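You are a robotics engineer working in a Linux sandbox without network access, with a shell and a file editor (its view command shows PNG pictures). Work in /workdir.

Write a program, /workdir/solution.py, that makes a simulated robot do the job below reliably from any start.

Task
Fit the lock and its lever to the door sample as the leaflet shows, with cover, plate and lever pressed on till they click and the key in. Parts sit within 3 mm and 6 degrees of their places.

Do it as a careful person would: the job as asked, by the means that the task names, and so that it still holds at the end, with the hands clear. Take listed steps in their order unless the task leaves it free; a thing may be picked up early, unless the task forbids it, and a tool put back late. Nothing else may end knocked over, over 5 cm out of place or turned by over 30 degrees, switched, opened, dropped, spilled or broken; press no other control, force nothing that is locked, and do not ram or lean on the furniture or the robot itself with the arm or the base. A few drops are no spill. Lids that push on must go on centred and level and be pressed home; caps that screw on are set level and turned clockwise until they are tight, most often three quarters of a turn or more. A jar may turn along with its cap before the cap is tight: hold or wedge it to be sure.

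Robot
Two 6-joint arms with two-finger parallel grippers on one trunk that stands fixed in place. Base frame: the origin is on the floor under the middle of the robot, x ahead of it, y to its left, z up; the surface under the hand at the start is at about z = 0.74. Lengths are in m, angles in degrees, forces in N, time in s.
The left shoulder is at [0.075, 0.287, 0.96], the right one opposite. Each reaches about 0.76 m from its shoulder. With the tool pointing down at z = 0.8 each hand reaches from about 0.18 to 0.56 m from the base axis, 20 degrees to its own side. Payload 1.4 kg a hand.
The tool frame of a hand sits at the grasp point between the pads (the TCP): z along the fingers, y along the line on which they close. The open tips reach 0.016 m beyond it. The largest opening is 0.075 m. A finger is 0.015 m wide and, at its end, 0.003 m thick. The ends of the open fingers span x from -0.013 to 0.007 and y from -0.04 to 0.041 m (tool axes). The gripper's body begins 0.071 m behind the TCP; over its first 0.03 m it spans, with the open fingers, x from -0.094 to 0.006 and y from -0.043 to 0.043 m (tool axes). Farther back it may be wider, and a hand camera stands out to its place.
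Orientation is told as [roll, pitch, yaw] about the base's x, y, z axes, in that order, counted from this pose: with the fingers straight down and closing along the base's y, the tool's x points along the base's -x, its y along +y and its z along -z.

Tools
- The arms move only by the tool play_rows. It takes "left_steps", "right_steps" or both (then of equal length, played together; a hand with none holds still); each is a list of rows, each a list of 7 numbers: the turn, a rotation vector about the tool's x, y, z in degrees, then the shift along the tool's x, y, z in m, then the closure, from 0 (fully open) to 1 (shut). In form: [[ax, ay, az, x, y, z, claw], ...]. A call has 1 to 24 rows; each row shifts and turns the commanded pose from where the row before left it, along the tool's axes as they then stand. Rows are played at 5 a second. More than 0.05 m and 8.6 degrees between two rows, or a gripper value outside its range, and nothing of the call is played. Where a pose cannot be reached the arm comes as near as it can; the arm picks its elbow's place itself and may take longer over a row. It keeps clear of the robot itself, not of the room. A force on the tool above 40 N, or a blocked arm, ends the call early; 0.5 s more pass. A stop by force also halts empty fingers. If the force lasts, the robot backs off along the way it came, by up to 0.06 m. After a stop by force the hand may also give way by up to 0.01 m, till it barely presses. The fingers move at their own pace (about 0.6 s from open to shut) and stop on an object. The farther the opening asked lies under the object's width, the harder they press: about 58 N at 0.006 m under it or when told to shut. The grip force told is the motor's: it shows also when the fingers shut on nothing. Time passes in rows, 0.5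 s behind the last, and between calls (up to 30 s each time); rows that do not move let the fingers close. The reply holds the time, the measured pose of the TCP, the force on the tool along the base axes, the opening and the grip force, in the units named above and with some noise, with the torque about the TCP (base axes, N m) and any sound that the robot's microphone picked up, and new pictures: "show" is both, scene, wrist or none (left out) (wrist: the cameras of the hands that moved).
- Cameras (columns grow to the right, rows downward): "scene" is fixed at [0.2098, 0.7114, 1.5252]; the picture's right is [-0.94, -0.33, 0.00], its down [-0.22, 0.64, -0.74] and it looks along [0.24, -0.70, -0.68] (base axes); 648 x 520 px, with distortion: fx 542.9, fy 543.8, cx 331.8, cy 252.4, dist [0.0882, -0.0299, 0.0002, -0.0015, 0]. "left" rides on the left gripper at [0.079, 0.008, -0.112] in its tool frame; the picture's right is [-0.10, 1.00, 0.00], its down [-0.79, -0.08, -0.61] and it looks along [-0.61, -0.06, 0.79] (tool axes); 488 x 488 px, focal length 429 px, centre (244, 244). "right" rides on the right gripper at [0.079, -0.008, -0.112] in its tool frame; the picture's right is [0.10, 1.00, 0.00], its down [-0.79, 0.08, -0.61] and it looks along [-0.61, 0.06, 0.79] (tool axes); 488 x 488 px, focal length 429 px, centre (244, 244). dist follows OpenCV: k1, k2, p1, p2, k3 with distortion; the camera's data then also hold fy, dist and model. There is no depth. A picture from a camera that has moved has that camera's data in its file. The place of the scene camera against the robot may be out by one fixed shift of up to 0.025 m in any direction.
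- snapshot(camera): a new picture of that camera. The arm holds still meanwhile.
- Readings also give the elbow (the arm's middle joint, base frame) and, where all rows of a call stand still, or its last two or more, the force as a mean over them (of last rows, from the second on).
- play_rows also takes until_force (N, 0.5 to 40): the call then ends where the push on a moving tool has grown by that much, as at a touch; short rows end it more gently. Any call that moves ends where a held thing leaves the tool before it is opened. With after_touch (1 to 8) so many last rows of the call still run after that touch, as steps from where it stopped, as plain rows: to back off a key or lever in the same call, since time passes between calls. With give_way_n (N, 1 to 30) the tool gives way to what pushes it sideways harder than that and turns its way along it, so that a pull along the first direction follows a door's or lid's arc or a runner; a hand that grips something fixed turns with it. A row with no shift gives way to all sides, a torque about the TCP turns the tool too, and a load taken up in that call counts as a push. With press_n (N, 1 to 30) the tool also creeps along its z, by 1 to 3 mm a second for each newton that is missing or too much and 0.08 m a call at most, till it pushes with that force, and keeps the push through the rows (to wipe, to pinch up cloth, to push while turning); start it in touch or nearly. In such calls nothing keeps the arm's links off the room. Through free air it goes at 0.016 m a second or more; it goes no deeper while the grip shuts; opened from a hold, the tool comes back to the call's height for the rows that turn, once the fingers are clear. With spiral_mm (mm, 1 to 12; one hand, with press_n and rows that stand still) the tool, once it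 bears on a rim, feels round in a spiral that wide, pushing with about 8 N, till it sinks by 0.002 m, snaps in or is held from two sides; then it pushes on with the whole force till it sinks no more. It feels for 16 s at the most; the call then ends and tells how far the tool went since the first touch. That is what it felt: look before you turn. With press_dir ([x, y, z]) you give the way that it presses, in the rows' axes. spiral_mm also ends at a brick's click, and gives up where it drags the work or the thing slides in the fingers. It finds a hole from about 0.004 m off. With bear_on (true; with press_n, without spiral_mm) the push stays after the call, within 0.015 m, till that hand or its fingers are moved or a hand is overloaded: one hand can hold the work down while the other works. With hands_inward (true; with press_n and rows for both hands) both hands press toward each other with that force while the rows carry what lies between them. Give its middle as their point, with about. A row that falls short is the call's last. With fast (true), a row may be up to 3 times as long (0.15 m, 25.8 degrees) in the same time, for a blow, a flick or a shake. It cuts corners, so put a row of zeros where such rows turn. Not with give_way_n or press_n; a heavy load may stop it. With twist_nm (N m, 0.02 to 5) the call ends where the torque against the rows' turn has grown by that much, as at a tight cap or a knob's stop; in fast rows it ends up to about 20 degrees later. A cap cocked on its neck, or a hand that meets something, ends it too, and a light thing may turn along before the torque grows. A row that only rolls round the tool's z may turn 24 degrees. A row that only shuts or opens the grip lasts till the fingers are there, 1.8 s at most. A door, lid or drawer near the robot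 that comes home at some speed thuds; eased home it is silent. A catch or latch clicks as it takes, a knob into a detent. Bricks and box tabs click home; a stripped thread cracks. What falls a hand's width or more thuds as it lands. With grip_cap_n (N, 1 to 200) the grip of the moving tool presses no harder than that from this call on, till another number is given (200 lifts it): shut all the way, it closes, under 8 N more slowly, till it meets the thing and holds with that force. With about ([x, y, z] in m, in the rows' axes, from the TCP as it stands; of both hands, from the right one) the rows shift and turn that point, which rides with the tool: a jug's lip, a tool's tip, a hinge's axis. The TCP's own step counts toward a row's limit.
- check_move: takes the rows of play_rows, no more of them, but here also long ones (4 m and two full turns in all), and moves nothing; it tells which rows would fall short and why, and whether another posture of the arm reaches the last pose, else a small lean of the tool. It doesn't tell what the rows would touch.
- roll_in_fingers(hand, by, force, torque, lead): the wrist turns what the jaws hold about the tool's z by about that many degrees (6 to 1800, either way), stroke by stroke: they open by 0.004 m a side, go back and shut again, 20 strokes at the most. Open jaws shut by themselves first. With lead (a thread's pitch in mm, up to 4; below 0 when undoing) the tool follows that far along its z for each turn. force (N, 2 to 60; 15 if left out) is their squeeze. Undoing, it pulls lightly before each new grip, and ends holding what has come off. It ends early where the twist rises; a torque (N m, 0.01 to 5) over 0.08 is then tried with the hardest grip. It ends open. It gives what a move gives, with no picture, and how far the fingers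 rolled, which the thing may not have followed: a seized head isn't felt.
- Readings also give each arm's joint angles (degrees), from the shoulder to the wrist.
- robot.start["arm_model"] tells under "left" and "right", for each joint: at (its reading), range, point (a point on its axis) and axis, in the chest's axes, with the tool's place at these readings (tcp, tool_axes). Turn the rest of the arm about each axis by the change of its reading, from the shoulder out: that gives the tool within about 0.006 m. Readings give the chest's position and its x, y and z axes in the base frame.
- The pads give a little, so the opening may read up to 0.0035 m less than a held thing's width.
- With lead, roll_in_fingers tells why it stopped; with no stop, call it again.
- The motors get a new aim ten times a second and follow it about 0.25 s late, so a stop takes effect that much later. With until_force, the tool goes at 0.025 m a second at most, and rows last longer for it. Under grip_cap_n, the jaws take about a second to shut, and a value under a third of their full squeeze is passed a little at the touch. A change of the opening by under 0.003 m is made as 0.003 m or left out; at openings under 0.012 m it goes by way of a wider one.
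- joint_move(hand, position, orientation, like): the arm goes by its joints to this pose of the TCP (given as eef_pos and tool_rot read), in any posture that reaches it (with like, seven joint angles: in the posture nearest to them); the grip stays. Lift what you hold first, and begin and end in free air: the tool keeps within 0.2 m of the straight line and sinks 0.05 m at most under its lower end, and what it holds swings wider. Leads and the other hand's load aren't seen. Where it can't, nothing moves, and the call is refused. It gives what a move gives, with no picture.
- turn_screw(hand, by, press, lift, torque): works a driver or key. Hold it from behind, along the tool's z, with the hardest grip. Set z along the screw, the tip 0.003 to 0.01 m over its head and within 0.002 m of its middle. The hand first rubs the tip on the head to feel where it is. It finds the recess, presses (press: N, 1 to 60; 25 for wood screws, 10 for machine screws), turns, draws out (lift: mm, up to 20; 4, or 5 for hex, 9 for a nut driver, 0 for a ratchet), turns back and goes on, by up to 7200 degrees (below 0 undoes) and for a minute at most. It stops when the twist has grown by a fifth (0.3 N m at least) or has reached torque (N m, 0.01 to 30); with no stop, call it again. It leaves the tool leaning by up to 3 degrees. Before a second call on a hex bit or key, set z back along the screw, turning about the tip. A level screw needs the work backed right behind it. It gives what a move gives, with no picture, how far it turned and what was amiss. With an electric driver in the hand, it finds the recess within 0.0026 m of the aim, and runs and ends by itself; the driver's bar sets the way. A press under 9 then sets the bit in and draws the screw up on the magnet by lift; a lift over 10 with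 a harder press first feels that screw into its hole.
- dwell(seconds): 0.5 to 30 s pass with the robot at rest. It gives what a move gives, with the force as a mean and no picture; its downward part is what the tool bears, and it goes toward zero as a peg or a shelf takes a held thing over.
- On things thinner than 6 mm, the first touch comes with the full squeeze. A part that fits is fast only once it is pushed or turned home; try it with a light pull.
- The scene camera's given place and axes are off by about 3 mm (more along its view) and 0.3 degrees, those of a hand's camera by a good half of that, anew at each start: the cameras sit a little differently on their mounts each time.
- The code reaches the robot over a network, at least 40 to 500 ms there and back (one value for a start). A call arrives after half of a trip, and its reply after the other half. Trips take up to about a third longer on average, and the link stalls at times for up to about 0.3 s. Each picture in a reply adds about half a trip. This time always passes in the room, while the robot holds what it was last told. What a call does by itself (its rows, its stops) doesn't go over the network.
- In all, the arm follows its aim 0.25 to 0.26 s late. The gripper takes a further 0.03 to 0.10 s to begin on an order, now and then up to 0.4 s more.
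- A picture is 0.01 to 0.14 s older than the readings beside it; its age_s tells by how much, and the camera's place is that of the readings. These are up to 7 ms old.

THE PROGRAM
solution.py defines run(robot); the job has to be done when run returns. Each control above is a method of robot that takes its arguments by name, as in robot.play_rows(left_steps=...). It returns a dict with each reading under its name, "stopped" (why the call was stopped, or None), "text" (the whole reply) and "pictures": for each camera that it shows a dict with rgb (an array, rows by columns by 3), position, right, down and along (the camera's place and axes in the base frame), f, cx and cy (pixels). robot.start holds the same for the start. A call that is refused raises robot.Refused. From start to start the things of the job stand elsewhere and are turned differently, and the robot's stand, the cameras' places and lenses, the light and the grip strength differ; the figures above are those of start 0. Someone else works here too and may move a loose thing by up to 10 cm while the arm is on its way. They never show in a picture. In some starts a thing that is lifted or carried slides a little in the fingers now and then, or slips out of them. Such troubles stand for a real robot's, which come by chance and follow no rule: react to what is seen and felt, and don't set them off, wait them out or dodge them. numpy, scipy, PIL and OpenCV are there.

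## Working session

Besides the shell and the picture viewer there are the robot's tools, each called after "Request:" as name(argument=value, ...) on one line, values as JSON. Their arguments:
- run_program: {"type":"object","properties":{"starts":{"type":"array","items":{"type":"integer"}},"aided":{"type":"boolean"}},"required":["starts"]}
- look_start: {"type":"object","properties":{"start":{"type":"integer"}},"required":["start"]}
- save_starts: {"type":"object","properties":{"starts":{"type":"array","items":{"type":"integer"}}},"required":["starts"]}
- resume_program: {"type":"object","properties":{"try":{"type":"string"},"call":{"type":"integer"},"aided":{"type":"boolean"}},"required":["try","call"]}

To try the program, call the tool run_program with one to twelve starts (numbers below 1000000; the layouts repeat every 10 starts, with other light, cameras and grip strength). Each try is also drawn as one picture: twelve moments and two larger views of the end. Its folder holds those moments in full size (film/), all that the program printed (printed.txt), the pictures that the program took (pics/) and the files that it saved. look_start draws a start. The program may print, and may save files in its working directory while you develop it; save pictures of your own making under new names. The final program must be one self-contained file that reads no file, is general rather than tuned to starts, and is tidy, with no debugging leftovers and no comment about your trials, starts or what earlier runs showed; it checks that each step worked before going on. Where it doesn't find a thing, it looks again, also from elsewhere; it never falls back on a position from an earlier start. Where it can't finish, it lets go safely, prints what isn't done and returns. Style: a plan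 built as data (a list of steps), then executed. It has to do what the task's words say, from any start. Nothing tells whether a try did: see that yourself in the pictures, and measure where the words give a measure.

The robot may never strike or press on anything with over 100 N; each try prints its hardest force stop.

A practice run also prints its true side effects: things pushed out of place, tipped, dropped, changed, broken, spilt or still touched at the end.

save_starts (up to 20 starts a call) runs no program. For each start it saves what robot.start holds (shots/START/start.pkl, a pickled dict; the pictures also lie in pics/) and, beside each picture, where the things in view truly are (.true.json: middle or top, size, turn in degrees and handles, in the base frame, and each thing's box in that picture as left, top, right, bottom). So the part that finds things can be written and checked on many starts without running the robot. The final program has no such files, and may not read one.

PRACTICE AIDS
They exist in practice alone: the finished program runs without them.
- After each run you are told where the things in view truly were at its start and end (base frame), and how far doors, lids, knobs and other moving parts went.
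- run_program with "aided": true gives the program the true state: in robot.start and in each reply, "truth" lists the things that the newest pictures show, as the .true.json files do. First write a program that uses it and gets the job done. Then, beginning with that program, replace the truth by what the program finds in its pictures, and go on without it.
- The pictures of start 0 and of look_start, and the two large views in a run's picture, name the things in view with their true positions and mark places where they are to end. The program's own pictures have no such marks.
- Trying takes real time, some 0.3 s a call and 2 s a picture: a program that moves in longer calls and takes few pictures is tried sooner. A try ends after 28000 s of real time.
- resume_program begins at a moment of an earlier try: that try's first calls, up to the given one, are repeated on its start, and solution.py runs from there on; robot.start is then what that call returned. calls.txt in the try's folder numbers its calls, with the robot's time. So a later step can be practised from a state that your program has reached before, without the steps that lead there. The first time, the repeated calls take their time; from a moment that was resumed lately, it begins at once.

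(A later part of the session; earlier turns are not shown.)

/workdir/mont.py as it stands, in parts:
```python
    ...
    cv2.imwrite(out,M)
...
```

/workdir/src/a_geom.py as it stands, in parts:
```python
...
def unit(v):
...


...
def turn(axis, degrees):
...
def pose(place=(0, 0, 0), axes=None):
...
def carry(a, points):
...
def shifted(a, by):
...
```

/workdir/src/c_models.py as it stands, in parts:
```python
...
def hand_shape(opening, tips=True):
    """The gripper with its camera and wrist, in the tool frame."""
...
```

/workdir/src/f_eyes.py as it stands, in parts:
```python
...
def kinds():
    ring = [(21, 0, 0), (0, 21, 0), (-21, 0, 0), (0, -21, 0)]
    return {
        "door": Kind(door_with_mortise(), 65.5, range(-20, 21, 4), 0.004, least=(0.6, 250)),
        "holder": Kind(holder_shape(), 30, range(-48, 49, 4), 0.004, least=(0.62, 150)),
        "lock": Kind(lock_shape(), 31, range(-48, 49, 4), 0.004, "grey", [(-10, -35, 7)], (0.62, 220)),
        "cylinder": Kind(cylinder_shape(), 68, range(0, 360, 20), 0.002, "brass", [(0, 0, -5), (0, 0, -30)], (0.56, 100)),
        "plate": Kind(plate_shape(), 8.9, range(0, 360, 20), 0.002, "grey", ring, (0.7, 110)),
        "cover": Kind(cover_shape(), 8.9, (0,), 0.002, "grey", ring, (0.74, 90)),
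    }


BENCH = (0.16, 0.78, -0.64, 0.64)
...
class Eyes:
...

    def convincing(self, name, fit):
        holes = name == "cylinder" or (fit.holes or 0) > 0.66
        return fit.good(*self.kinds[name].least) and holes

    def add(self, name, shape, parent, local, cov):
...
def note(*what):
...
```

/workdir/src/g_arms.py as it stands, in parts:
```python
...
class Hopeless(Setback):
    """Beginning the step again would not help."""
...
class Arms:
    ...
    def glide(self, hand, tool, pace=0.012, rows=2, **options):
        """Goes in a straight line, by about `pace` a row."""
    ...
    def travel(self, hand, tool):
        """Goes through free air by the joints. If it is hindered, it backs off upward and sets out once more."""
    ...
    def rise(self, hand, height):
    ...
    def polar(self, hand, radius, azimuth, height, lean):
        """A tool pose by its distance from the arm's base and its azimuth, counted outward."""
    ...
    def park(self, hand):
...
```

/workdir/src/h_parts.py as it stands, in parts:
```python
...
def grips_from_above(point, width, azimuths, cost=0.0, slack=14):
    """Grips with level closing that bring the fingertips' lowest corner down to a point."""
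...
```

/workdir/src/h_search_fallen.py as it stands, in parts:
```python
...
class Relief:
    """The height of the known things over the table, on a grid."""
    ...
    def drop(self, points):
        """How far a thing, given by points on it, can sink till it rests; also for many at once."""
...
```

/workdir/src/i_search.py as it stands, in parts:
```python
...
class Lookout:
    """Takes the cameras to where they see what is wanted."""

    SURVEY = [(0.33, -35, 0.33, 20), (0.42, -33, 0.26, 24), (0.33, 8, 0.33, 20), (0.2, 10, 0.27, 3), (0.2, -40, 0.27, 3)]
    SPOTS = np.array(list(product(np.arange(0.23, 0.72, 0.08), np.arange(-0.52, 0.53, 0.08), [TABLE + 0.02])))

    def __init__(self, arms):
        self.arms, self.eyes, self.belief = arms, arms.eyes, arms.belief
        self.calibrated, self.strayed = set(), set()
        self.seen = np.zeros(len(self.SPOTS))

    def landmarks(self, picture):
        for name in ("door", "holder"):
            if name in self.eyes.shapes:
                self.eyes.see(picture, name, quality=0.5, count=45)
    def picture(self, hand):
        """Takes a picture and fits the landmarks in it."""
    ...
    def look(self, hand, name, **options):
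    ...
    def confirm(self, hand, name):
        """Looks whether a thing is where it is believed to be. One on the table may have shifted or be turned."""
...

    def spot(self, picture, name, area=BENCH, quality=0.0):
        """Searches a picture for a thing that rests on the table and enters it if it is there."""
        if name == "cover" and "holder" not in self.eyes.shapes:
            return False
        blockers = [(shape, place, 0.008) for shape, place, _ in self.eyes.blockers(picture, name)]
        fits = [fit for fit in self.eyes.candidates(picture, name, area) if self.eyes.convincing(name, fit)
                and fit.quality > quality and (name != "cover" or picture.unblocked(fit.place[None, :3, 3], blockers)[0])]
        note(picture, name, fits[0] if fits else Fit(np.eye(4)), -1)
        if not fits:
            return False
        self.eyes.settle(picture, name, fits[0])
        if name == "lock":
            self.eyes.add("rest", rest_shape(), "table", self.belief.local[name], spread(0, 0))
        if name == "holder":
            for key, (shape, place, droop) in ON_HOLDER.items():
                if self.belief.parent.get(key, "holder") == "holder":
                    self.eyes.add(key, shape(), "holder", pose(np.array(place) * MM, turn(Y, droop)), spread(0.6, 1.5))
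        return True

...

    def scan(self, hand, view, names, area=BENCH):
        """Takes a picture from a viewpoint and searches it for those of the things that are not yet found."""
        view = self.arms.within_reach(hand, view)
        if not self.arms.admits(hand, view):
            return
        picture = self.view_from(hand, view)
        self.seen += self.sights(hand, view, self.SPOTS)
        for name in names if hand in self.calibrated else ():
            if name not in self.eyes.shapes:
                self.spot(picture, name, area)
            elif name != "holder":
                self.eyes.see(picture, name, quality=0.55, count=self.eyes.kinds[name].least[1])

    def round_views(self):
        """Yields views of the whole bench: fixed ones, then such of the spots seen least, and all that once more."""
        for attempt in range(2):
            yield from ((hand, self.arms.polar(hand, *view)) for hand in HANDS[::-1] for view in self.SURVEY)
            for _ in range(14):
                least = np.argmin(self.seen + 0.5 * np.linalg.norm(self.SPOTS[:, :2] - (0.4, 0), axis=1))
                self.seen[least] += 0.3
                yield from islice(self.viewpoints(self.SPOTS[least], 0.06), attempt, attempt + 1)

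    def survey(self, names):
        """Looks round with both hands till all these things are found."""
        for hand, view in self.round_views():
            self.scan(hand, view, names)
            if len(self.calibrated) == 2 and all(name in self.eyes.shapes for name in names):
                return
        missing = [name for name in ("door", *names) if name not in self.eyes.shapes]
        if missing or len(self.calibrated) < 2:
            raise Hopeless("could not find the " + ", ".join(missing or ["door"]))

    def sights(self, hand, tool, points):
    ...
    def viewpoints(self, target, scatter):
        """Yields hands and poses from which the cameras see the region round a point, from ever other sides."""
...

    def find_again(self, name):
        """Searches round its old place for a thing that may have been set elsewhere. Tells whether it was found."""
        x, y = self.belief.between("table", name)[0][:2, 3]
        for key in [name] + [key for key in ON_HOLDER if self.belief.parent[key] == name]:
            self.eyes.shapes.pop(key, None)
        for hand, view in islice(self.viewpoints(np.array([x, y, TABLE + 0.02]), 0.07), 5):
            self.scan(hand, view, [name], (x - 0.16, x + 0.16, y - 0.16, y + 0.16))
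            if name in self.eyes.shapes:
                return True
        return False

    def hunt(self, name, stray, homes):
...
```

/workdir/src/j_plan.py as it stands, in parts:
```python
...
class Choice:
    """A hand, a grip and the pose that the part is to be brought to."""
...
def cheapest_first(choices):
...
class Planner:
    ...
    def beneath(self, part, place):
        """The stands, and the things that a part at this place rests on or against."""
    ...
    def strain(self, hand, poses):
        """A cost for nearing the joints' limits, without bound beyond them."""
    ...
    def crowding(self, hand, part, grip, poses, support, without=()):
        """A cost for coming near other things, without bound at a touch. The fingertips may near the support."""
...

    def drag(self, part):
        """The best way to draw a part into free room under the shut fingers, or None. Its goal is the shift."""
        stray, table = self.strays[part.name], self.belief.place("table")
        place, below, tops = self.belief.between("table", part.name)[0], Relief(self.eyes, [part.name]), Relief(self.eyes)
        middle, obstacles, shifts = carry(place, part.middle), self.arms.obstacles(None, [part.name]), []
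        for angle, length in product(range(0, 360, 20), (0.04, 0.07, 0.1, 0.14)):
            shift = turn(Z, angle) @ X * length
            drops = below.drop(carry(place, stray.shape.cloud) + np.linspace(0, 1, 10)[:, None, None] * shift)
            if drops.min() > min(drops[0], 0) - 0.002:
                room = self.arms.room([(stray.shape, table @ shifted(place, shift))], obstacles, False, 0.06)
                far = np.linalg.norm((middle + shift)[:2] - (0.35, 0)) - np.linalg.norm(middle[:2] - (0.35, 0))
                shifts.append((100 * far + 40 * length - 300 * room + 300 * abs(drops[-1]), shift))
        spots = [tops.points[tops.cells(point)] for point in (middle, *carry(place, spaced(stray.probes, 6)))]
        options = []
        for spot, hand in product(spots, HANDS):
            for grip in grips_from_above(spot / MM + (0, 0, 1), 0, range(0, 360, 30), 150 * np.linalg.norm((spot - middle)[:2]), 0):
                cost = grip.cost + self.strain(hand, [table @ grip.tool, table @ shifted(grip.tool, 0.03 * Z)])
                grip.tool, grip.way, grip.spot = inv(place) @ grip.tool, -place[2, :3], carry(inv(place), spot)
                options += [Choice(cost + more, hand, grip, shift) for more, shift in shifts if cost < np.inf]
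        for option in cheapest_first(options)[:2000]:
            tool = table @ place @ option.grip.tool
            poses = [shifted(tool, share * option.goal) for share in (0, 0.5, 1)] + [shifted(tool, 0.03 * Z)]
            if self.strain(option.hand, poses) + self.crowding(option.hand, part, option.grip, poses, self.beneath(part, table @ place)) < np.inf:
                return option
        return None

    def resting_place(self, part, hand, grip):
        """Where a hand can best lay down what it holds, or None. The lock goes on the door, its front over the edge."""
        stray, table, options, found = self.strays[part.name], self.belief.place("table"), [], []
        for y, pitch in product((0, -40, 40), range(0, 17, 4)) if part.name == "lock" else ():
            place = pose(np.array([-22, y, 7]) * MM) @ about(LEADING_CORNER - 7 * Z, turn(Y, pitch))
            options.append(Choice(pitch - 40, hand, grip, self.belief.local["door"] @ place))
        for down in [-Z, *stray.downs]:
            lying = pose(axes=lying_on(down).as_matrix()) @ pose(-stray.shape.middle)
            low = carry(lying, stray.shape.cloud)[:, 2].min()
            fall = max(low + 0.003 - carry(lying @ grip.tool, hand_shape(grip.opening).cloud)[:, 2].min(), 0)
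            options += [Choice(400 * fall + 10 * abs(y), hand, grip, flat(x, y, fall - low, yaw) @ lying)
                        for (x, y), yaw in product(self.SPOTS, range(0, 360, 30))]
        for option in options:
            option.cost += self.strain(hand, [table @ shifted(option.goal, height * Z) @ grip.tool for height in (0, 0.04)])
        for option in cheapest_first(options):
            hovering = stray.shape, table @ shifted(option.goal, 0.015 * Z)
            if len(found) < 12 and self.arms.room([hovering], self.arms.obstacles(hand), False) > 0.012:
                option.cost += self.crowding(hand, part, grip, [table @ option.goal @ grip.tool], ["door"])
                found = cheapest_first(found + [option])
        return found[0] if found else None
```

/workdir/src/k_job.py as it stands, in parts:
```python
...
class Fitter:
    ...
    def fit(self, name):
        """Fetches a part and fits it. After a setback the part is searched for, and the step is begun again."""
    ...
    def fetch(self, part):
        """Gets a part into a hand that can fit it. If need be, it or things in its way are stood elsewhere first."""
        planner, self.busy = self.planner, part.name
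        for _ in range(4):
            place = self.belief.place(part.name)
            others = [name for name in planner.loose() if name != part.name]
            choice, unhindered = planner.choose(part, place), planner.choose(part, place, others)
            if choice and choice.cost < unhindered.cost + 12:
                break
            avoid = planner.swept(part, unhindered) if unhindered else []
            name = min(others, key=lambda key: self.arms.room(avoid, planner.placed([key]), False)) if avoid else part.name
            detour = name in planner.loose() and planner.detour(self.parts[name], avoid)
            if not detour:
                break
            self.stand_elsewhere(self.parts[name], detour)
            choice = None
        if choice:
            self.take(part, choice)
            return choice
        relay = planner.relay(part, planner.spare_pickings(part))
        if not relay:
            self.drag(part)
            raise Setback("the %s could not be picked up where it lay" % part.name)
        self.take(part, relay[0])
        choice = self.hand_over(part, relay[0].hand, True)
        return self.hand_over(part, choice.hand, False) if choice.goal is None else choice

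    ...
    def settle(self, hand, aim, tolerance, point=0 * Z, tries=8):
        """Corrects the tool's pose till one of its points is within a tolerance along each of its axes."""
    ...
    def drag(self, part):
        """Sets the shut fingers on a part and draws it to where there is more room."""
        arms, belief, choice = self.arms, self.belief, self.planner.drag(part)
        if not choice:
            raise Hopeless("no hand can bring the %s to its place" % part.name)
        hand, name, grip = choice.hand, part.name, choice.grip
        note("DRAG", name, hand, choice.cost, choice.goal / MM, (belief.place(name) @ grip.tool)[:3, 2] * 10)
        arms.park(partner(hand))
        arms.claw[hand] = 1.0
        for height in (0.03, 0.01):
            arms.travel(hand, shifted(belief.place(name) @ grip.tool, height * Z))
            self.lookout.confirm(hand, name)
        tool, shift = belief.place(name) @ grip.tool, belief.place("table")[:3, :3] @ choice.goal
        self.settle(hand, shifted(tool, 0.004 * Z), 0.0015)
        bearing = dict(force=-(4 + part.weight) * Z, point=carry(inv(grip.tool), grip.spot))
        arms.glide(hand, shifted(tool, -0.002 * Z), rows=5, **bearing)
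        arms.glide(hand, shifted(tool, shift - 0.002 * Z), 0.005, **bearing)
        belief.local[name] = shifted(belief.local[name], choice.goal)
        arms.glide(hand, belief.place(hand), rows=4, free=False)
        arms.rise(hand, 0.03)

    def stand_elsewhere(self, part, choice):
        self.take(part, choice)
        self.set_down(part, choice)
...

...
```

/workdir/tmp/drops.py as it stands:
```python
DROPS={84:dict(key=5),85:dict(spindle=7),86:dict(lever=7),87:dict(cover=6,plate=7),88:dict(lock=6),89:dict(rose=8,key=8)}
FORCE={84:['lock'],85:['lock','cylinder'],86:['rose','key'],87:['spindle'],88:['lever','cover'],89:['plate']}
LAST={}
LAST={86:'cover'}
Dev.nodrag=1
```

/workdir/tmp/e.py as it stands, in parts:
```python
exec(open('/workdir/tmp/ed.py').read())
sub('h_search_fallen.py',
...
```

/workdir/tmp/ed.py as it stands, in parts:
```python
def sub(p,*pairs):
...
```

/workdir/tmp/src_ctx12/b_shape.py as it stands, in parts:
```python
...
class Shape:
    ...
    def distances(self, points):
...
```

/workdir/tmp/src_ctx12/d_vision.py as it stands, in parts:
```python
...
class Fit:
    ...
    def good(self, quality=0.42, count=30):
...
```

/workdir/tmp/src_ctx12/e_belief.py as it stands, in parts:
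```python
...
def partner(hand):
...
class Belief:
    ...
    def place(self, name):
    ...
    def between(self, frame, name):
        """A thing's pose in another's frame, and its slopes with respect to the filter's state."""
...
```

```bash
cd /workdir && rm -rf tmp/src_ctx13 && cp -r src tmp/src_ctx13 && cat > tmp/e1.py <<'E'
exec(open('/workdir/tmp/ed.py').read())
sub('f_eyes.py',
('''least=(0.62, 150))''','''least=(0.6, 150))'''),
('''(0.62, 220))''','''(0.6, 220))'''),
('''(0.74, 90))''','''(0.68, 90))'''),
('''    def convincing(self, name, fit):
        holes = name == "cylinder" or (fit.holes or 0) > 0.66
        return fit.good(*self.kinds[name].least) and holes
''','''    def convincing(self, name, fit, lenience=0.0):
        quality, count = self.kinds[name].least
        return fit.good(quality - lenience, count) and (name == "cylinder" or (fit.holes or 0) > 0.66 - lenience)
'''))
sub('i_search.py',
('''        self.calibrated, self.strayed = set(), set()
''','''        self.calibrated, self.strayed, self.leads = set(), set(), {}
'''),
('''    def spot(self, picture, name, area=BENCH, quality=0.0):
        """Searches a picture for a thing that rests on the table and enters it if it is there."""
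''','''    def spot(self, picture, name, area=BENCH, quality=0.0, lenience=0.0):
        """Searches a picture for a thing that rests on the table and enters it if it is there. A near miss is kept as a lead."""
'''),
('''if self.eyes.convincing(name, fit)
''','''if self.eyes.convincing(name, fit, self.LENIENCE)
'''),
('''        if not fits:
            return False
        self.eyes.settle(picture, name, fits[0])
''','''        for fit in fits:
            x, y = (self.belief.between("table", picture.camera)[0] @ fit.place)[:2, 3]
            self.leads.setdefault(name, []).append((fit.quality, x, y))
        fits = [fit for fit in fits if self.eyes.convincing(name, fit, lenience)]
        if not fits:
            return False
        self.eyes.settle(picture, name, fits[0])
'''),
('''    def scan(self, hand, view, names, area=BENCH):''','''    def scan(self, hand, view, names, area=BENCH, lenience=0.0):'''),
('''                self.spot(picture, name, area)
''','''                self.spot(picture, name, area, lenience=lenience)
'''),
('''    def round_views(self):
        """Yields views of the whole bench: fixed ones, then such of the spots seen least, and all that once more."""
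        for attempt in range(2):
            yield from ((hand, self.arms.polar(hand, *view)) for hand in HANDS[::-1] for view in self.SURVEY)
            for _ in range(14):
                least = np.argmin(self.seen + 0.5 * np.linalg.norm(self.SPOTS[:, :2] - (0.4, 0), axis=1))
                self.seen[least] += 0.3
                yield from islice(self.viewpoints(self.SPOTS[least], 0.06), attempt, attempt + 1)

    def survey(self, names):
        """Looks round with both hands till all these things are found."""
        for hand, view in self.round_views():
            self.scan(hand, view, names)
            if len(self.calibrated) == 2 and all(name in self.eyes.shapes for name in names):
                return
        missing = [name for name in ("door", *names) if name not in self.eyes.shapes]
        if missing or len(self.calibrated) < 2:
            raise Hopeless("could not find the " + ", ".join(missing or ["door"]))
''','''    def fixed_views(self):
        return [(hand, self.arms.polar(hand, *view)) for hand in HANDS[::-1] for view in self.SURVEY]

    def further_views(self, rank):
        """Yields views of the spots that were seen least; a higher rank gives views from other sides."""
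        for _ in range(10):
            least = np.argmin(self.seen + 0.5 * np.linalg.norm(self.SPOTS[:, :2] - (0.4, 0), axis=1))
            self.seen[least] += 0.3
            yield from islice(self.viewpoints(self.SPOTS[least], 0.06), rank, rank + 1)

    def unfound(self, names):
        return [name for name in names if name not in self.eyes.shapes] + ["door"] * (len(self.calibrated) < 2)

    def survey(self, names):
        """Looks round with both hands, and closer at what is like them, till all these things are found."""
        self.leads = {}
        for views in (self.fixed_views(), self.further_views(0), self.further_views(1), self.fixed_views(), self.further_views(2)):
            for hand, view in views:
                self.scan(hand, view, names)
                if not self.unfound(names):
                    return
            for name in self.unfound(names):
                if name in self.leads:
                    self.search_round(name, *max(self.leads[name])[1:], 0.04)
                    del self.leads[name]
            if not self.unfound(names):
                return
        raise Hopeless("could not find the " + ", ".join(self.unfound(names)))
'''),
('''    def find_again(self, name):
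''','''    def search_round(self, name, x, y, reach):
        """Searches round a place from several sides, with ever more lenience. Tells whether the thing was found."""
        views = self.viewpoints(np.array([x, y, TABLE + 0.02]), 0.45 * reach)
        for lenience, (hand, view) in zip(np.linspace(0, self.LENIENCE, 5), views):
            self.scan(hand, view, [name], (x - reach, x + reach, y - reach, y + reach), lenience)
            if name in self.eyes.shapes:
                return True
        return False

    def find_again(self, name):
'''),
('''        for hand, view in islice(self.viewpoints(np.array([x, y, TABLE + 0.02]), 0.07), 5):
            self.scan(hand, view, [name], (x - 0.16, x + 0.16, y - 0.16, y + 0.16))
            if name in self.eyes.shapes:
                return True
        return False
''','''        return self.search_round(name, x, y, 0.16)
'''),
('''[TABLE + 0.02])))
''','''[TABLE + 0.02])))
    LENIENCE = 0.06
'''))
sub('k_job.py',
('''        arms.glide(hand, shifted(tool, shift - 0.002 * Z), 0.005, **bearing)
''','''        note("  touch", (belief.place(hand) - tool)[:3, 3] / MM, self.lookout.look(hand, name))
        arms.glide(hand, shifted(tool, shift - 0.002 * Z), 0.005, **bearing)
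        note("  drawn", (belief.place(hand) - tool)[:3, 3] / MM, self.lookout.look(hand, name))
'''))
E
python tmp/e1.py; cat >> tmp/drops.py <<'E'
_drag=Fitter.drag
def _d(job,part): _drag(job,part);raise Hopeless('stop')
Fitter.drag=_d
E
sed -i 's/except Setback as e: log(.SETBACK.,e);job.give_up(robot.Refused)/except Setback as e: log("SETBACK",e);job.give_up(robot.Refused)/' tmp/sol_dev.py
```

```text
(no output)
```

Request:
resume_program(try="051_start89", call=530)

```text
start 89: the program ran to its end; ended at 1248 s after 22 calls; force stops 0; side effects: none; picture: runs/056_start89/film.png
truly, at the start (base frame, m): mortise lock middle [0.617, 0.296, 0.771], turned -73.0 degrees; lock cylinder middle [0.466, -0.273, 0.774], turned 47.0 degrees; square spindle middle [0.42, -0.342, 0.791], turned -94.0 degrees; handle rose middle [0.489, -0.362, 0.769], turned -94.0 degrees; door key middle [0.411, -0.476, 0.772], turned -94.0 degrees; rose cover middle [0.346, 0.144, 0.745], turned -120.0 degrees; keyhole plate middle [0.362, 0.005, 0.744], turned -51.0 degrees; door lever middle [0.527, -0.485, 0.798], turned -94.0 degrees; fittings holder middle [0.455, -0.419, 0.768], turned -94.0 degrees
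truly, at the end (base frame, m): mortise lock middle [0.509, -0.055, 0.786], turned -90.0 degrees; lock cylinder middle [0.53, -0.106, 0.786], turned -90.0 degrees; door key middle [0.632, -0.356, 0.743], turned -110.0 degrees; rose cover middle [0.53, -0.025, 0.812], turned -166.0 degrees; keyhole plate middle [0.53, -0.105, 0.812], turned -90.0 degrees; door lever middle [0.586, -0.025, 0.846], turned -90.0 degrees; fittings holder middle [0.454, -0.419, 0.768], turned -94.0 degrees; drain grate middle [0.431, 0.485, 0.76], turned -90.0 degrees; grate rest middle [0.431, 0.485, 0.749], turned -90.0 degrees; drain frame middle [0.435, 0.615, 0.76], turned -90.0 degrees; dip tube middle [0.535, 0.482, 0.761], turned -90.0 degrees
```

```bash
cd /workdir && cut -c1-160 runs/056_start89/log.txt | head -20; ls runs/056_start89/dbg; python mont.py tmp/m.png 4 0.4 $(ls runs/056_start89/dbg/*.jpg | head -4)
```

```text
  0.0 DRAG key right -15.31838191274052 [-6.9 39.4  0. ] [ 4.   0.  -9.2]
1217.2   pic 131 r key 0.73/141 s4 [ 3.4 -1.5 -0.9  0.  -0.6  0.4]
1219.1   pic 132 r key 0.76/122 s3 [-0.2 -0.4 -1.1 -0.  -0.2 -0.5]
1219.1   settle [-3.9 -0.5 -7. ] [ 0.3 -0.5  0.1]
1221.1   settle [-2.7  0.2 -2.6] [ 0.1 -0.3  0. ]
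1222.2   settle [-2.1 -0.1 -1.8] [ 0.2 -0.2 -0. ]
1223.4   settle [-2.5 -0.1 -1.9] [ 0.2 -0.3 -0. ]
1224.5   settle [-2.4  0.4 -1.8] [-0.  -0.3 -0. ]
1225.7   settle [-2.3  0.4 -1.4] [-0.  -0.4 -0. ]
1226.8   settle [-2.3 -0.5 -1.5] [-0.1 -0.5 -0. ]
1228.0   settle [-2.4 -0.7 -1.8] [-0.  -0.4  0. ]
1230.9   pic 133 r key 0.75/119 s3 [-0.3 -0.  -1.3  0.  -0.2 -0.3]
1230.9   touch [ 2.6 -0.5  6.8] 0.75/119
1234.3   pic 134 r key 0.35/122 s34 [ 0.3 -2.6  0.6 -0.8 -0.3  1. ]
1234.3   drawn [-6.3 16.9  0.5] None
1240.1 SETBACK stop
131.jpg
132.jpg
133.jpg
134.jpg
```

View /workdir/tmp/m.png

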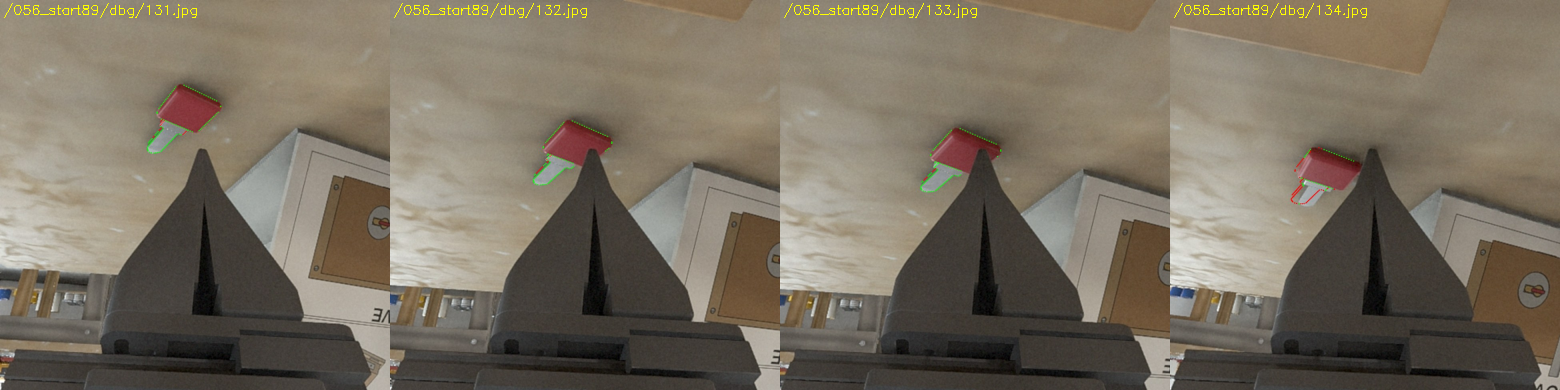

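```bash
cd /workdir && sed -n 60,271p src/h_search_fallen.py; cat tmp/t6.py; cat tmp/cases.py | cut -c1-220
```

```text
        self.tints = tint(self.probes / MM) + np.zeros(len(self.probes), int)


def flips(centre, axes=(X, Y, Z)):
    return [about(centre, turn(axis, 180)) for axis in axes]


def spins(centre, angles):
    return [flip @ about(centre, turn(Z, angle)) for flip in (np.eye(4), *flips(centre, [Y])) for angle in angles][1:]


def strays():
    keyhole = dict(slack=6, depths=(5.5, 4, 2.5), way=Z)
    cup = pinches_round((0, 0, -4.45), Z, 54, slack=20)
    return {
        "lock": Stray(lock_shape(), [(0.03, 0, -1), (0.03, 0, 1)], flips((-13.65, -30, 0)),
                      [Pinch((15.05, -83, 0), X, 19.3, **keyhole), Pinch((-30.2, -83, 0), X, 49.6, 2, **keyhole)]
                      + [Pinch((x, y, 0), Z, 14) for x, y in ((5, -30), (-15, -90), (-15, 30))],
                      probes=list(product(np.linspace(-47, 20, 4), np.linspace(-107, 47, 7), [0]))),
        "cylinder": Stray(cylinder_shape(), [(1, -0.165, 0), (-1, -0.165, 0), -Z, Z], flips((0, -8, -33.3)),
                          [Pinch((0, y, z), across, width, 0.1 * (-z - 42)) for z in (-42, -52, -60)
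                           for y, across, width in ((0, X, 17), (-8, Y, 33))], lambda points: 1),
        "spindle": Stray(spindle_shape(), [X, -Z], [flat(0, 0, 0, 30), flat(0, 0, 0, 60)],
                         [Pinch((0, 0, z), across, 8, 0.08 * (-z - 48)) for z in (-48, -62, -78) for across in (X, Y)],
                         lambda points: 3, reversal=about((0, 0, -46), turn(X, 180))),
        "rose": Stray(rose_shape(), [Z, (0, 0.37, -1), -Z], spins((0, 0, -3.9), range(0, 180, 20)),
                      pinches_round((0, 0, -3.9), Z, 50, slack=20)),
        "cover": Stray(cover_shape(), [Z, -Z], flips((0, 0, -4.45), [Y]), cup),
        "plate": Stray(plate_shape(), [Z, -Z], spins((0, 0, -4.45), range(0, 360, 30)), cup),
        "lever": Stray(lever_shape(), [Y, -Y, -Z], [],
                       [pinch for x in (50, 70, 95) for pinch in pinches_round((x, 0, 50.4), X, 19, cost=0.1 * (x - 50))]
                       + pinches_round((0, 0, 10), Z, 19, cost=6)),
        "key": Stray(key_shape(), [X, -Z], [],
                     [Pinch((0, 0, -14), Y, 24.9), Pinch((0, 0, -27), Y, 14), Pinch((0, 0, -41), Y, 8.6),
                      Pinch((0, 0, -44), X, 2.4), Pinch((0, 0, -16), X, 5.7)],
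                     lambda points: 2 * (points[:, 2] > -24)),
    }


class Relief:
    """The height of the known things over the table, on a grid."""

    CELL = 0.003

    def __init__(self, eyes, without=()):
        self.corner = np.array([BENCH[0], BENCH[2]])
        xs, ys = np.arange(*BENCH[:2], self.CELL), np.arange(*BENCH[2:], self.CELL)
        self.points = np.stack(np.meshgrid(xs, ys, [0.0], indexing="ij"), -1)[:, :, 0]
        for name in [name for name in eyes.shapes if name not in without and eyes.belief.parent[name] != "room"]:
            shape, place = eyes.shapes[name], eyes.belief.between("table", name)[0]
            cloud = carry(place, shape.cloud)
            (i0, j0), (i1, j1) = self.cells(cloud.min(0)), np.add(self.cells(cloud.max(0)), 1)
            patch = self.points[i0:i1, j0:j1]
            for planes in shape.solids:
                slopes = planes[:, :3] @ place[2, :3] + 1e-9
                heights = -(carry(inv(place), patch * (1, 1, 0)) @ planes[:, :3].T + planes[:, 3]) / slopes
                top, bottom = heights[..., slopes > 0].min(-1), heights[..., slopes < 0].max(-1)
                patch[..., 2] = np.maximum(patch[..., 2], np.where(top > bottom, top, 0))
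        self.heights = cv2.erode(self.points[..., 2], np.ones((2, 2)))

    def cells(self, points):
        cells = np.clip(np.round((points[..., :2] - self.corner) / self.CELL), 0, np.subtract(self.points.shape[:2], 1))
        return tuple(np.moveaxis(cells.astype(int), -1, 0))

    def drop(self, points):
        """How far a thing, given by points on it, can sink till it rests; also for many at once."""
        return (points[..., 2] - self.heights[self.cells(points)]).min(-1)


class Sighting:
    """A pose on the table, the fits in the single pictures that bear it out, and its height over what lies below."""

    def __init__(self, place, fits=(), afloat=0.0, proof=1.0):
        self.place, self.fits, self.afloat, self.proof, self.home = place, fits, afloat, proof, None
        self.quality = sum(fit.count * fit.quality for fit in fits) / max(sum(fit.count for fit in fits), 1)
        self.clear = sum(fit.good(0.52, 45) for fit in fits)
        self.merit = sum(fit.count * (fit.quality - 0.4) for fit in fits) * (0.7 + 0.3 * np.clip(proof, -1, 1))
        self.merit -= 3000 * max(abs(afloat) - 0.002, 0)

    def promising(self):
        return self.merit > 15 and self.quality > 0.44

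    def convincing(self):
        return self.quality >= 0.55 and self.clear >= 3 and abs(self.afloat) < 0.005 and self.proof > 0.5


class Hunt:
    """Works out from several pictures how a part lies, whichever way that is.

    Poses are drawn at random, let down on what lies below and judged by the colours that they cover.
    The best ones, and their twins, are then fitted to the pictures' edges. Light things may have been
    knocked away by the part, so poses are also let down as if those were not there.
    """

    LIGHT = ("rest", "cylinder", "plate", "cover")
    FARTHEST = 0.68

    def __init__(self, eyes, name, stray):
        self.eyes, self.name, self.stray, self.shape, self.views = eyes, name, stray, stray.shape, []
        self.probes, self.tints, self.hull = stray.probes, stray.tints, spaced(self.shape.cloud, 70)
        self.random = np.random.default_rng(0)

    def add(self, picture):
        table = self.eyes.belief.between(picture.camera, "table")[0]
        blockers = self.eyes.blockers(picture, self.name)
        free = picture.open_pixels([(shape, place, 0.001) for shape, place, _ in blockers if shape.radius < 0.09])
        free, window = free[..., None].astype(np.float32), (2 * min(int(self.shape.radius / MM), 60),) * 2
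        around = cv2.blur(picture.tints * free, window) / (cv2.blur(free, window)[..., None] + 0.01)
        stains = cv2.GaussianBlur((picture.tints - 0.6 * around - 0.25) * free, (0, 0), 2.5)
        stains[[0, -1]], stains[:, [0, -1]] = 0, 0
        self.views.append((picture, table, blockers, stains))
        loose = [name for name in self.LIGHT if self.eyes.belief.parent.get(name) == "table"]
        self.reliefs = Relief(self.eyes), Relief(self.eyes, loose)

    def colouring(self, points, tints):
        """How well the latest pictures show these tints at these points."""
        total = 0
        for picture, table, _, stains in self.views[-5:]:
            whole = np.clip(picture.pixels(carry(table, points)) + 0.5, 0, picture.size - 1).astype(np.int32)
            total = total + stains[whole[..., 1], whole[..., 0], tints]
        return total

    def let_down(self, places, turns, bare):
        """Lets many poses down onto the one relief or the other and gives their scores."""
        hulls = self.hull @ turns.transpose(0, 2, 1) + places[:, None]
        for relief, chosen in zip(self.reliefs, (~bare, bare)):
            places[chosen, 2] -= relief.drop(hulls[chosen])
        probes = self.probes @ turns.transpose(0, 2, 1) + places[:, None]
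        return self.colouring(probes, self.tints).mean(1) - (probes[..., 0].mean(1) > self.FARTHEST)

    def guesses(self, centre, scatter=0.1, count=30000, chains=240):
        """A few unlike poses round a point whose colours agree with the pictures."""
        random, spots = self.random, self.reliefs[0].points[::2, ::2].reshape(-1, 3)
        seen = np.max([self.colouring(spots + height * Z, self.tints[0]) for height in (0.004, 0.015, 0.03)], 0)
        odds = np.maximum(seen * (spots[:, 0] < self.FARTHEST), 0.01) ** 2 * np.exp(-0.5 * (((spots - centre)[:, :2] / scatter) ** 2).sum(1))
        lying = Rotation.concatenate([lying_on(down) for down in self.stray.downs])
        tilts = random.normal(size=(count, 3)) * random.choice([0, 0, 0.15, 0.35, 0.9], (count, 1))
        turns = Rotation.from_rotvec(tilts) * Rotation.from_rotvec(random.uniform(0, 2 * np.pi, (count, 1)) * Z)
        turns = turns * lying[random.integers(len(lying), size=count)]
        anchors, bare = random.choice(self.probes[self.tints == self.tints[0]], count), random.random(count) < 0.3
        middles = random.choice(spots, count, p=odds / odds.sum()) + turns.apply(self.shape.middle - anchors)
        places = middles - turns.apply(self.shape.middle)
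        scores = self.let_down(places, turns.as_matrix(), bare)
        best = np.argsort(-scores)[:chains]
        for size in (1, 0.7, 0.5, 0.3, 0.2):
            pick = np.repeat(best, 30)
            jolts = random.normal(size=(len(pick), 6)) * size * (np.arange(len(pick)) % 30 > 0)[:, None]
            turns = Rotation.from_rotvec(jolts[:, 3:] * (0.5, 0.5, 1) * 0.008 / self.shape.radius) * turns[pick]
            middles, bare = middles[pick] + 0.005 * jolts[:, :3], bare[pick]
            places = middles - turns.apply(self.shape.middle)
            scores = self.let_down(places, turns.as_matrix(), bare)
            best = np.arange(chains) * 30 + scores.reshape(chains, 30).argmax(1)
        found = []
        for k in sorted(best, key=lambda k: -scores[k]):
            place = pose(places[k], turns[k].as_matrix())
            near = [other for other in found if np.linalg.norm(carry(other, self.shape.middle) - carry(place, self.shape.middle)) < 0.03]
            if len(found) < 10 and len(near) < 6 and all(self.unlike(place, other) > 0.002 for other in near):
                found.append(place)
        return found

    def unlike(self, first, second):
        """How far two poses of the part are from filling the same room."""
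        return self.shape.distances(carry(inv(second) @ first, self.probes)).max()

    def keyway(self, place):
        """How far the pictures bear out that the cylinder has its dark keyway at its top and not at its foot."""
        slot = [(x, y, 0) for y in (-3, 0, 3) for x in np.arange(-3, 3.1, 0.5)]
        points = np.array(slot + [(x, y, 0) for x in (-5.5, 5.5) for y in (-3, 0, 3)] + [(0, -12, 0), (0, -18, 0)]) * MM
        total = 0.0
        for (picture, table, blockers, _), (end, sign) in product(self.views, ((0 * Z, 1), (-0.0666 * Z, -1))):
            seen = carry(table @ place, points + end)
            facing = sign * unit(inv(table @ place)[:3, 3] - end)[2]
            if facing > 0.25 and picture.unblocked(seen, blockers).all():
                light = picture.at(picture.smooth[..., :2].sum(2), picture.pixels(seen))
                contrast = 1 - light[:len(slot)].reshape(3, -1).min(1).mean() / (np.median(light[len(slot):]) + 1)
                total += sign * facing * np.clip(contrast / 0.15 - 1, -1, 1)
        return total

    def examine(self, place, shift_mm, sunk=False):
        """Fits a pose to the edges of all pictures at once, moving its outline by about so many millimetres."""
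        slopes = adjoint(pose(self.shape.middle))
        arms = np.linalg.norm((self.shape.high - self.shape.low) * (1 - np.eye(3)), axis=1) / 2
        cov = slopes @ spread(shift_mm, np.degrees(shift_mm * MM / arms)) @ slopes.T
        views = [(view, view[0].project(self.shape, view[1] @ place, view[2])) for view in self.views]
        views = [(*view[:3], edges) for view, edges in views if len(edges[0]) > 25][-6:]
        if not views:
            return Sighting(place)
        place = place @ likely_moves([(picture, table @ place, edges) for picture, table, _, edges in views], cov)[0]
        stiffness, near = np.linalg.inv(cov), np.linalg.inv(cov * (1.5 / shift_mm) ** 2)
        for _ in range(2):
            fits, information, pull = [], stiffness, 0
            for picture, table, blockers, _ in views:
                fit = refine(picture, self.shape, table @ place, table @ place, near, blockers, 5)
                temper = np.linalg.inv(np.eye(6) + fit.information @ spread(1, 0.3)) * fit.quality ** 2
                information = information + temper @ fit.information
                pull = pull + temper @ (fit.pull + fit.information @ six_of(inv(table @ place) @ fit.place))
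                fits.append(fit)
            place = place @ nudge(np.linalg.solve(information, pull))
        afloat = 0.0 if sunk else min((relief.drop(carry(place, self.shape.cloud)) for relief in self.reliefs), key=abs)
        return Sighting(place, fits, afloat, self.keyway(place) if self.name == "cylinder" else 1.0)

    def best(self, guesses, homes=()):
        """The best sighting that comes of some guesses, and of homes: poses in the holes of other things."""
        found = sorted((self.examine(place, 4) for place in guesses), key=lambda sighting: -sighting.merit)
        found += [self.examine(first.place @ twin, 2) for first in found[:2] for twin in (np.eye(4), *self.stray.twins)]
        for parent, local in homes:
            place = self.eyes.belief.between("table", parent)[0] @ local
            sighting = self.examine(place, 1.5, sunk=True)
            if self.unlike(sighting.place, place) < 0.002:
                sighting.home, sighting.merit = (parent, local), 1.1 * sighting.merit
                found.append(sighting)
        return max(found, key=lambda sighting: sighting.merit)
exec(open('/workdir/tmp/cases.py').read())
C=cases()
def plan(job,name,tag):
    P=job.planner;part=job.parts[name];t=time.time();R=P.relay(part,P.spare_pickings(part));t1=time.time()
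    if R: print(tag,'RELAY',*['%s %.0f w%.1f z%s %s'%(c.hand,c.cost,c.grip.width/MM,c.grip.tool[:3,2].round(1),c.goal is None) for c in R],'%.0fs'%(t1-t))
    d=P.drag(part);print(tag,'DRAG',d and (d.hand,round(d.cost),(d.goal/MM).round(),(job.belief.place(name)@d.grip.tool)[:3,2].round(2),(d.grip.spot/MM).round()),'%.0fs'%(time.time()-t1),flush=True)
for f in ('051_start84/ck_344','051_start89/ck_530'):
    plan(restore(pickle.load(open('runs/%s.pkl'%f,'rb'))),'key',f)
for i in (6,15,17):
    c=C[i];job,p=raw(c['run'],c['ns'][-1]);name=c['name'];stray=job.strays[name]
    P=pickle.load(open('/workdir/tmp/%s%d.pkl'%('true' if i==15 else 'found',i),'rb'))
    job.eyes.shapes.pop(name,None);job.lookout.enter(name,stray,Sighting(P));plan(job,name,c['run'])
exec(open('/workdir/tmp/raw.py').read())
import re
def cases(runs=('040','042')):
    out=[]
    for r in runs:
        for d in sorted(glob.glob(f'/workdir/runs/{r}_start*')):
            cur=None
            for l in open(d+'/log.txt'):
                m=re.search(r'SLIP (\w+) \[(.*?)\]',l)
                if m: cur=dict(run=d.split('/')[-1],name=m[1],last=np.array(m[2].split(),float)*MM,ns=[]);out.append(cur)
                m=re.search(r'(?:view \w+|at once) (\d+)',l)
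                if m and cur: cur['ns'].append(int(m[1]))
    return [c for c in out if c['ns']]+[dict(run='044_start60',name='spindle',last=np.array([.54,-.24,.02]),ns=[40,41,42]),dict(run='044_start46',name='lock',last=np.array([.36,-.07,.02]),ns=[34,35,36])]
```

```bash
cd /workdir && sed -n 1,193p src/b_shape.py | grep -nE "def |class |\"\"\"" ; grep -n "def gap" -A22 src/b_shape.py
```

```text
5:def spaced(points, count):
6:    """So many of the points, chosen far from each other."""
14:class Shape:
15:    """A rigid thing as sampled edges, round tubes and convex solids. It is built in millimetres.
19:    """
21:    def __init__(self):
28:    def samples(self, places, directions, first, second, shade=0):
33:    def line(self, a, b, first, second=None, step=3.0, shade=0):
39:    def arc(self, centre, radius, face, wall=False, span=(0, 360), step=2.0, shade=0):
40:        """A circle in a face that looks along x or z."""
46:    def rim(self, points, face, step=3.0, shade=0, closed=True):
47:        """The rim of a hole or mark in a face, counter-clockwise as seen from outside."""
51:    def square(self, centre, half, face=Z):
52:        """The rim of a square hole in a face that looks along z."""
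56:    def keyhole(self, centre, radius, half_width, length, face=Z):
57:        """The rim of a cylinder's profile: a round end at the centre and a blade toward -y."""
64:    def solid(self, points):
75:    def block(self, low, high):
78:    def box(self, low, high, step=3.0, without=()):
79:        """A box with its edges, but for those that border on the faces named, as '-z'."""
93:    def prism(self, corners, length, step):
94:        """An open run of corners, counter-clockwise round the vector `length`, drawn out along it."""
104:    def rod(self, a, b, radius, step=2.0, outline=True):
114:    def outline(self, a, b, radius, step):
119:    def tube(self, middles, axes, radius):
122:    def disc(self, radius, height, rounding=0.0, step=2.5):
123:        """A disc that hangs below the origin, with a rounded upper edge."""
130:    def cup(self, radius, height, wall):
131:        """A disc that is open below."""
136:    def core(self, count):
137:        """So many points a little way in from the shape's outlines."""
142:    def unshaded(self):
143:        """A copy whose holes may look light or dark."""
148:    def seen_from(self, eye):
149:        """Places, directions and shades of the edges and outlines that face the eye."""
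165:    def hides(self, points, eye, grow=-0.15 * MM):
166:        """Which of the points lie behind or in this shape, as seen from the eye."""
178:    def distances(self, points):
181:    def distance(self, points, limit):
182:        """How far the nearest of the points is from this shape, or the limit if that is less."""
187:def gap(first, first_place, second, second_place, limit=0.03):
188:    """The room between two shapes, up to a limit; below 0 where they overlap."""
187:def gap(first, first_place, second, second_place, limit=0.03):
188-    """The room between two shapes, up to a limit; below 0 where they overlap."""
189-    between = inv(first_place) @ second_place
190-    if np.linalg.norm(carry(between, second.middle) - first.middle) > first.radius + second.radius + limit:
191-        return limit
192-    room = first.distance(carry(between, second.cloud), limit)
193-    return min(room, second.distance(carry(inv(between), first.cloud), limit))
```

```bash
cd /workdir && cat > tmp/e2.py <<'E'
exec(open('/workdir/tmp/ed.py').read())
import re
p='/workdir/src/j_plan.py';s=open(p).read()
a=s.index('    def drag(self, part):');b=s.index('    def resting_place(')
s=s[:a]+'''    def shifts(self, shape, place, below):
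        """Yields costs and shifts that slide a thing over what lies below it, toward the robot and into free room."""
        table, middle = self.belief.place("table"), carry(place, shape.middle)
        obstacles = [(other, there) for other, there in self.arms.obstacles(None) if other is not shape]
        for angle, length in product(range(0, 360, 20), (0.04, 0.07, 0.1, 0.14)):
            shift = turn(Z, angle) @ X * length
            drops = below.drop(carry(place, shape.cloud) + np.linspace(0, 1, 10)[:, None, None] * shift)
            if drops.min() > min(drops[0], 0) - 0.002:
                room = self.arms.room([(shape, table @ shifted(place, shift))], obstacles, False, 0.06)
                farther = np.linalg.norm((middle + shift)[:2] - (0.35, 0)) - np.linalg.norm(middle[:2] - (0.35, 0))
                yield 100 * farther + 40 * length - 300 * room + 300 * abs(drops[-1]), shift

    def rake(self, part):
        """The best way to set the shut fingers down beside a part and push it along, or None. Its goal is the shift."""
        shape, table = self.eyes.shapes[part.name], self.belief.place("table")
        place, below = self.belief.between("table", part.name)[0], Relief(self.eyes, [part.name])
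        grips, options = grips_from_above(2 * Z, 0, range(0, 360, 30), slack=0), []
        tools, costs = np.array([grip.tool for grip in grips]), np.array([grip.cost for grip in grips])
        for cost, shift in self.shifts(shape, place, below):
            line = carry(place, shape.middle) - unit(shift) * np.arange(0.2, 0, -0.002)[:, None]
            spot = line[np.argmax(shape.distances(carry(inv(place), line)) < 0.012)] * (1, 1, 0)
            spot -= below.drop(spot + np.linspace(0, 1, 20)[:, None] * shift) * Z
            for hand in HANDS:
                strains = self.strain(hand, [table @ pose(spot + step) @ tools for step in (0.03 * Z, 0 * Z, shift)])
                options += [Choice(cost + more, hand, grip, (spot, shift)) for more, grip in zip(costs + strains, grips)]
        support = self.beneath(part, table @ place)
        for option in cheapest_first(options)[:3000]:
            grip, (spot, shift) = copy(option.grip), option.goal
            grip.tool = inv(place) @ pose(spot) @ grip.tool
            poses = [shifted(table @ place @ grip.tool, step) for step in (0.03 * Z, 0 * Z, 0.5 * shift, shift)]
            if (gap(hand_shape(0), grip.tool, shape, np.eye(4)) > 0.003
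                    and self.crowding(option.hand, part, grip, poses, support) < np.inf):
                return Choice(option.cost, option.hand, grip, shift)
        return None

'''+s[b:]
open(p,'w').write(s)
p='/workdir/src/k_job.py';s=open(p).read()
a=s.index('    def drag(self, part):');b=s.index('    def stand_elsewhere(')
s=s[:a]+'''    def rake(self, part):
        """Pushes a part with the shut fingers to where there is more room."""
        arms, belief, choice = self.arms, self.belief, self.planner.rake(part)
        if not choice:
            raise Hopeless("no hand can bring the %s to its place" % part.name)
        hand, name = choice.hand, part.name
        note("RAKE", name, hand, choice.cost, choice.goal / MM, (belief.place(name) @ choice.grip.tool)[:3, 2] * 10)
        arms.park(partner(hand))
        arms.claw[hand] = 1.0
        for height in (0.04, 0.02):
            arms.travel(hand, shifted(belief.place(name) @ choice.grip.tool, height * Z))
            self.lookout.confirm(hand, name)
        tool, shift = belief.place(name) @ choice.grip.tool, belief.place("table")[:3, :3] @ choice.goal
        self.settle(hand, tool, 0.0015, tries=4)
        arms.glide(hand, shifted(tool, shift + 0.006 * unit(shift)), 0.004, force=0.4 * part.weight * unit(shift))
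        note("  raked", (belief.place(hand) - tool)[:3, 3] / MM)
        belief.local[name] = shifted(belief.local[name], choice.goal)
        arms.glide(hand, shifted(belief.place(hand), -0.006 * unit(shift)), rows=4, free=False)
        arms.rise(hand, 0.04)

'''+s[b:]
s=s.replace('self.drag(part)','self.rake(part)')
open(p,'w').write(s)
E
python tmp/e2.py; sed -i "s/d=P.drag(part)/d=P.rake(part)/; s/,(d.grip.spot\/MM).round())/)/; s/t=time.time();R=P.relay(part,P.spare_pickings(part))/t=time.time();R=None/" tmp/t6.py; sed -i 's/Fitter.drag/Fitter.rake/g' tmp/drops.py; python tmp/t6.py
```

```text
051_start84/ck_344 DRAG ('right', -9, array([-107.,   90.,    0.]), array([ 0.06,  0.04, -1.  ])) 0s
051_start89/ck_530 DRAG ('right', -15, array([-7., 39.,  0.]), array([ 0.55,  0.  , -0.83])) 0s
040_start62 DRAG None 0s
040_start65 DRAG ('left', 4, array([ 12., -69.,   0.]), array([ 0.7 , -0.41, -0.58])) 0s
040_start66 DRAG ('right', -6, array([-77., -64.,   0.]), array([ 0.49, -0.  , -0.87])) 0s
```

Request:
resume_program(try="051_start89", call=530)

```text
start 89: the program ran to its end; ended at 1238 s after 12 calls; force stops 0; side effects: none; picture: runs/057_start89/film.png
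truly, at the start (base frame, m): mortise lock middle [0.617, 0.296, 0.771], turned -73.0 degrees; lock cylinder middle [0.466, -0.273, 0.774], turned 47.0 degrees; square spindle middle [0.42, -0.342, 0.791], turned -94.0 degrees; handle rose middle [0.489, -0.362, 0.769], turned -94.0 degrees; door key middle [0.411, -0.476, 0.772], turned -94.0 degrees; rose cover middle [0.346, 0.144, 0.745], turned -120.0 degrees; keyhole plate middle [0.362, 0.005, 0.744], turned -51.0 degrees; door lever middle [0.527, -0.485, 0.798], turned -94.0 degrees; fittings holder middle [0.455, -0.419, 0.768], turned -94.0 degrees
truly, at the end (base frame, m): mortise lock middle [0.509, -0.055, 0.786], turned -90.0 degrees; lock cylinder middle [0.53, -0.106, 0.786], turned -90.0 degrees; door key middle [0.621, -0.33, 0.743], turned -76.0 degrees; rose cover middle [0.53, -0.025, 0.812], turned -166.0 degrees; keyhole plate middle [0.53, -0.105, 0.812], turned -90.0 degrees; door lever middle [0.586, -0.025, 0.846], turned -90.0 degrees; fittings holder middle [0.454, -0.419, 0.768], turned -94.0 degrees; drain grate middle [0.431, 0.485, 0.76], turned -90.0 degrees; grate rest middle [0.431, 0.485, 0.749], turned -90.0 degrees; drain frame middle [0.435, 0.615, 0.76], turned -90.0 degrees; dip tube middle [0.535, 0.482, 0.761], turned -90.0 degrees
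```

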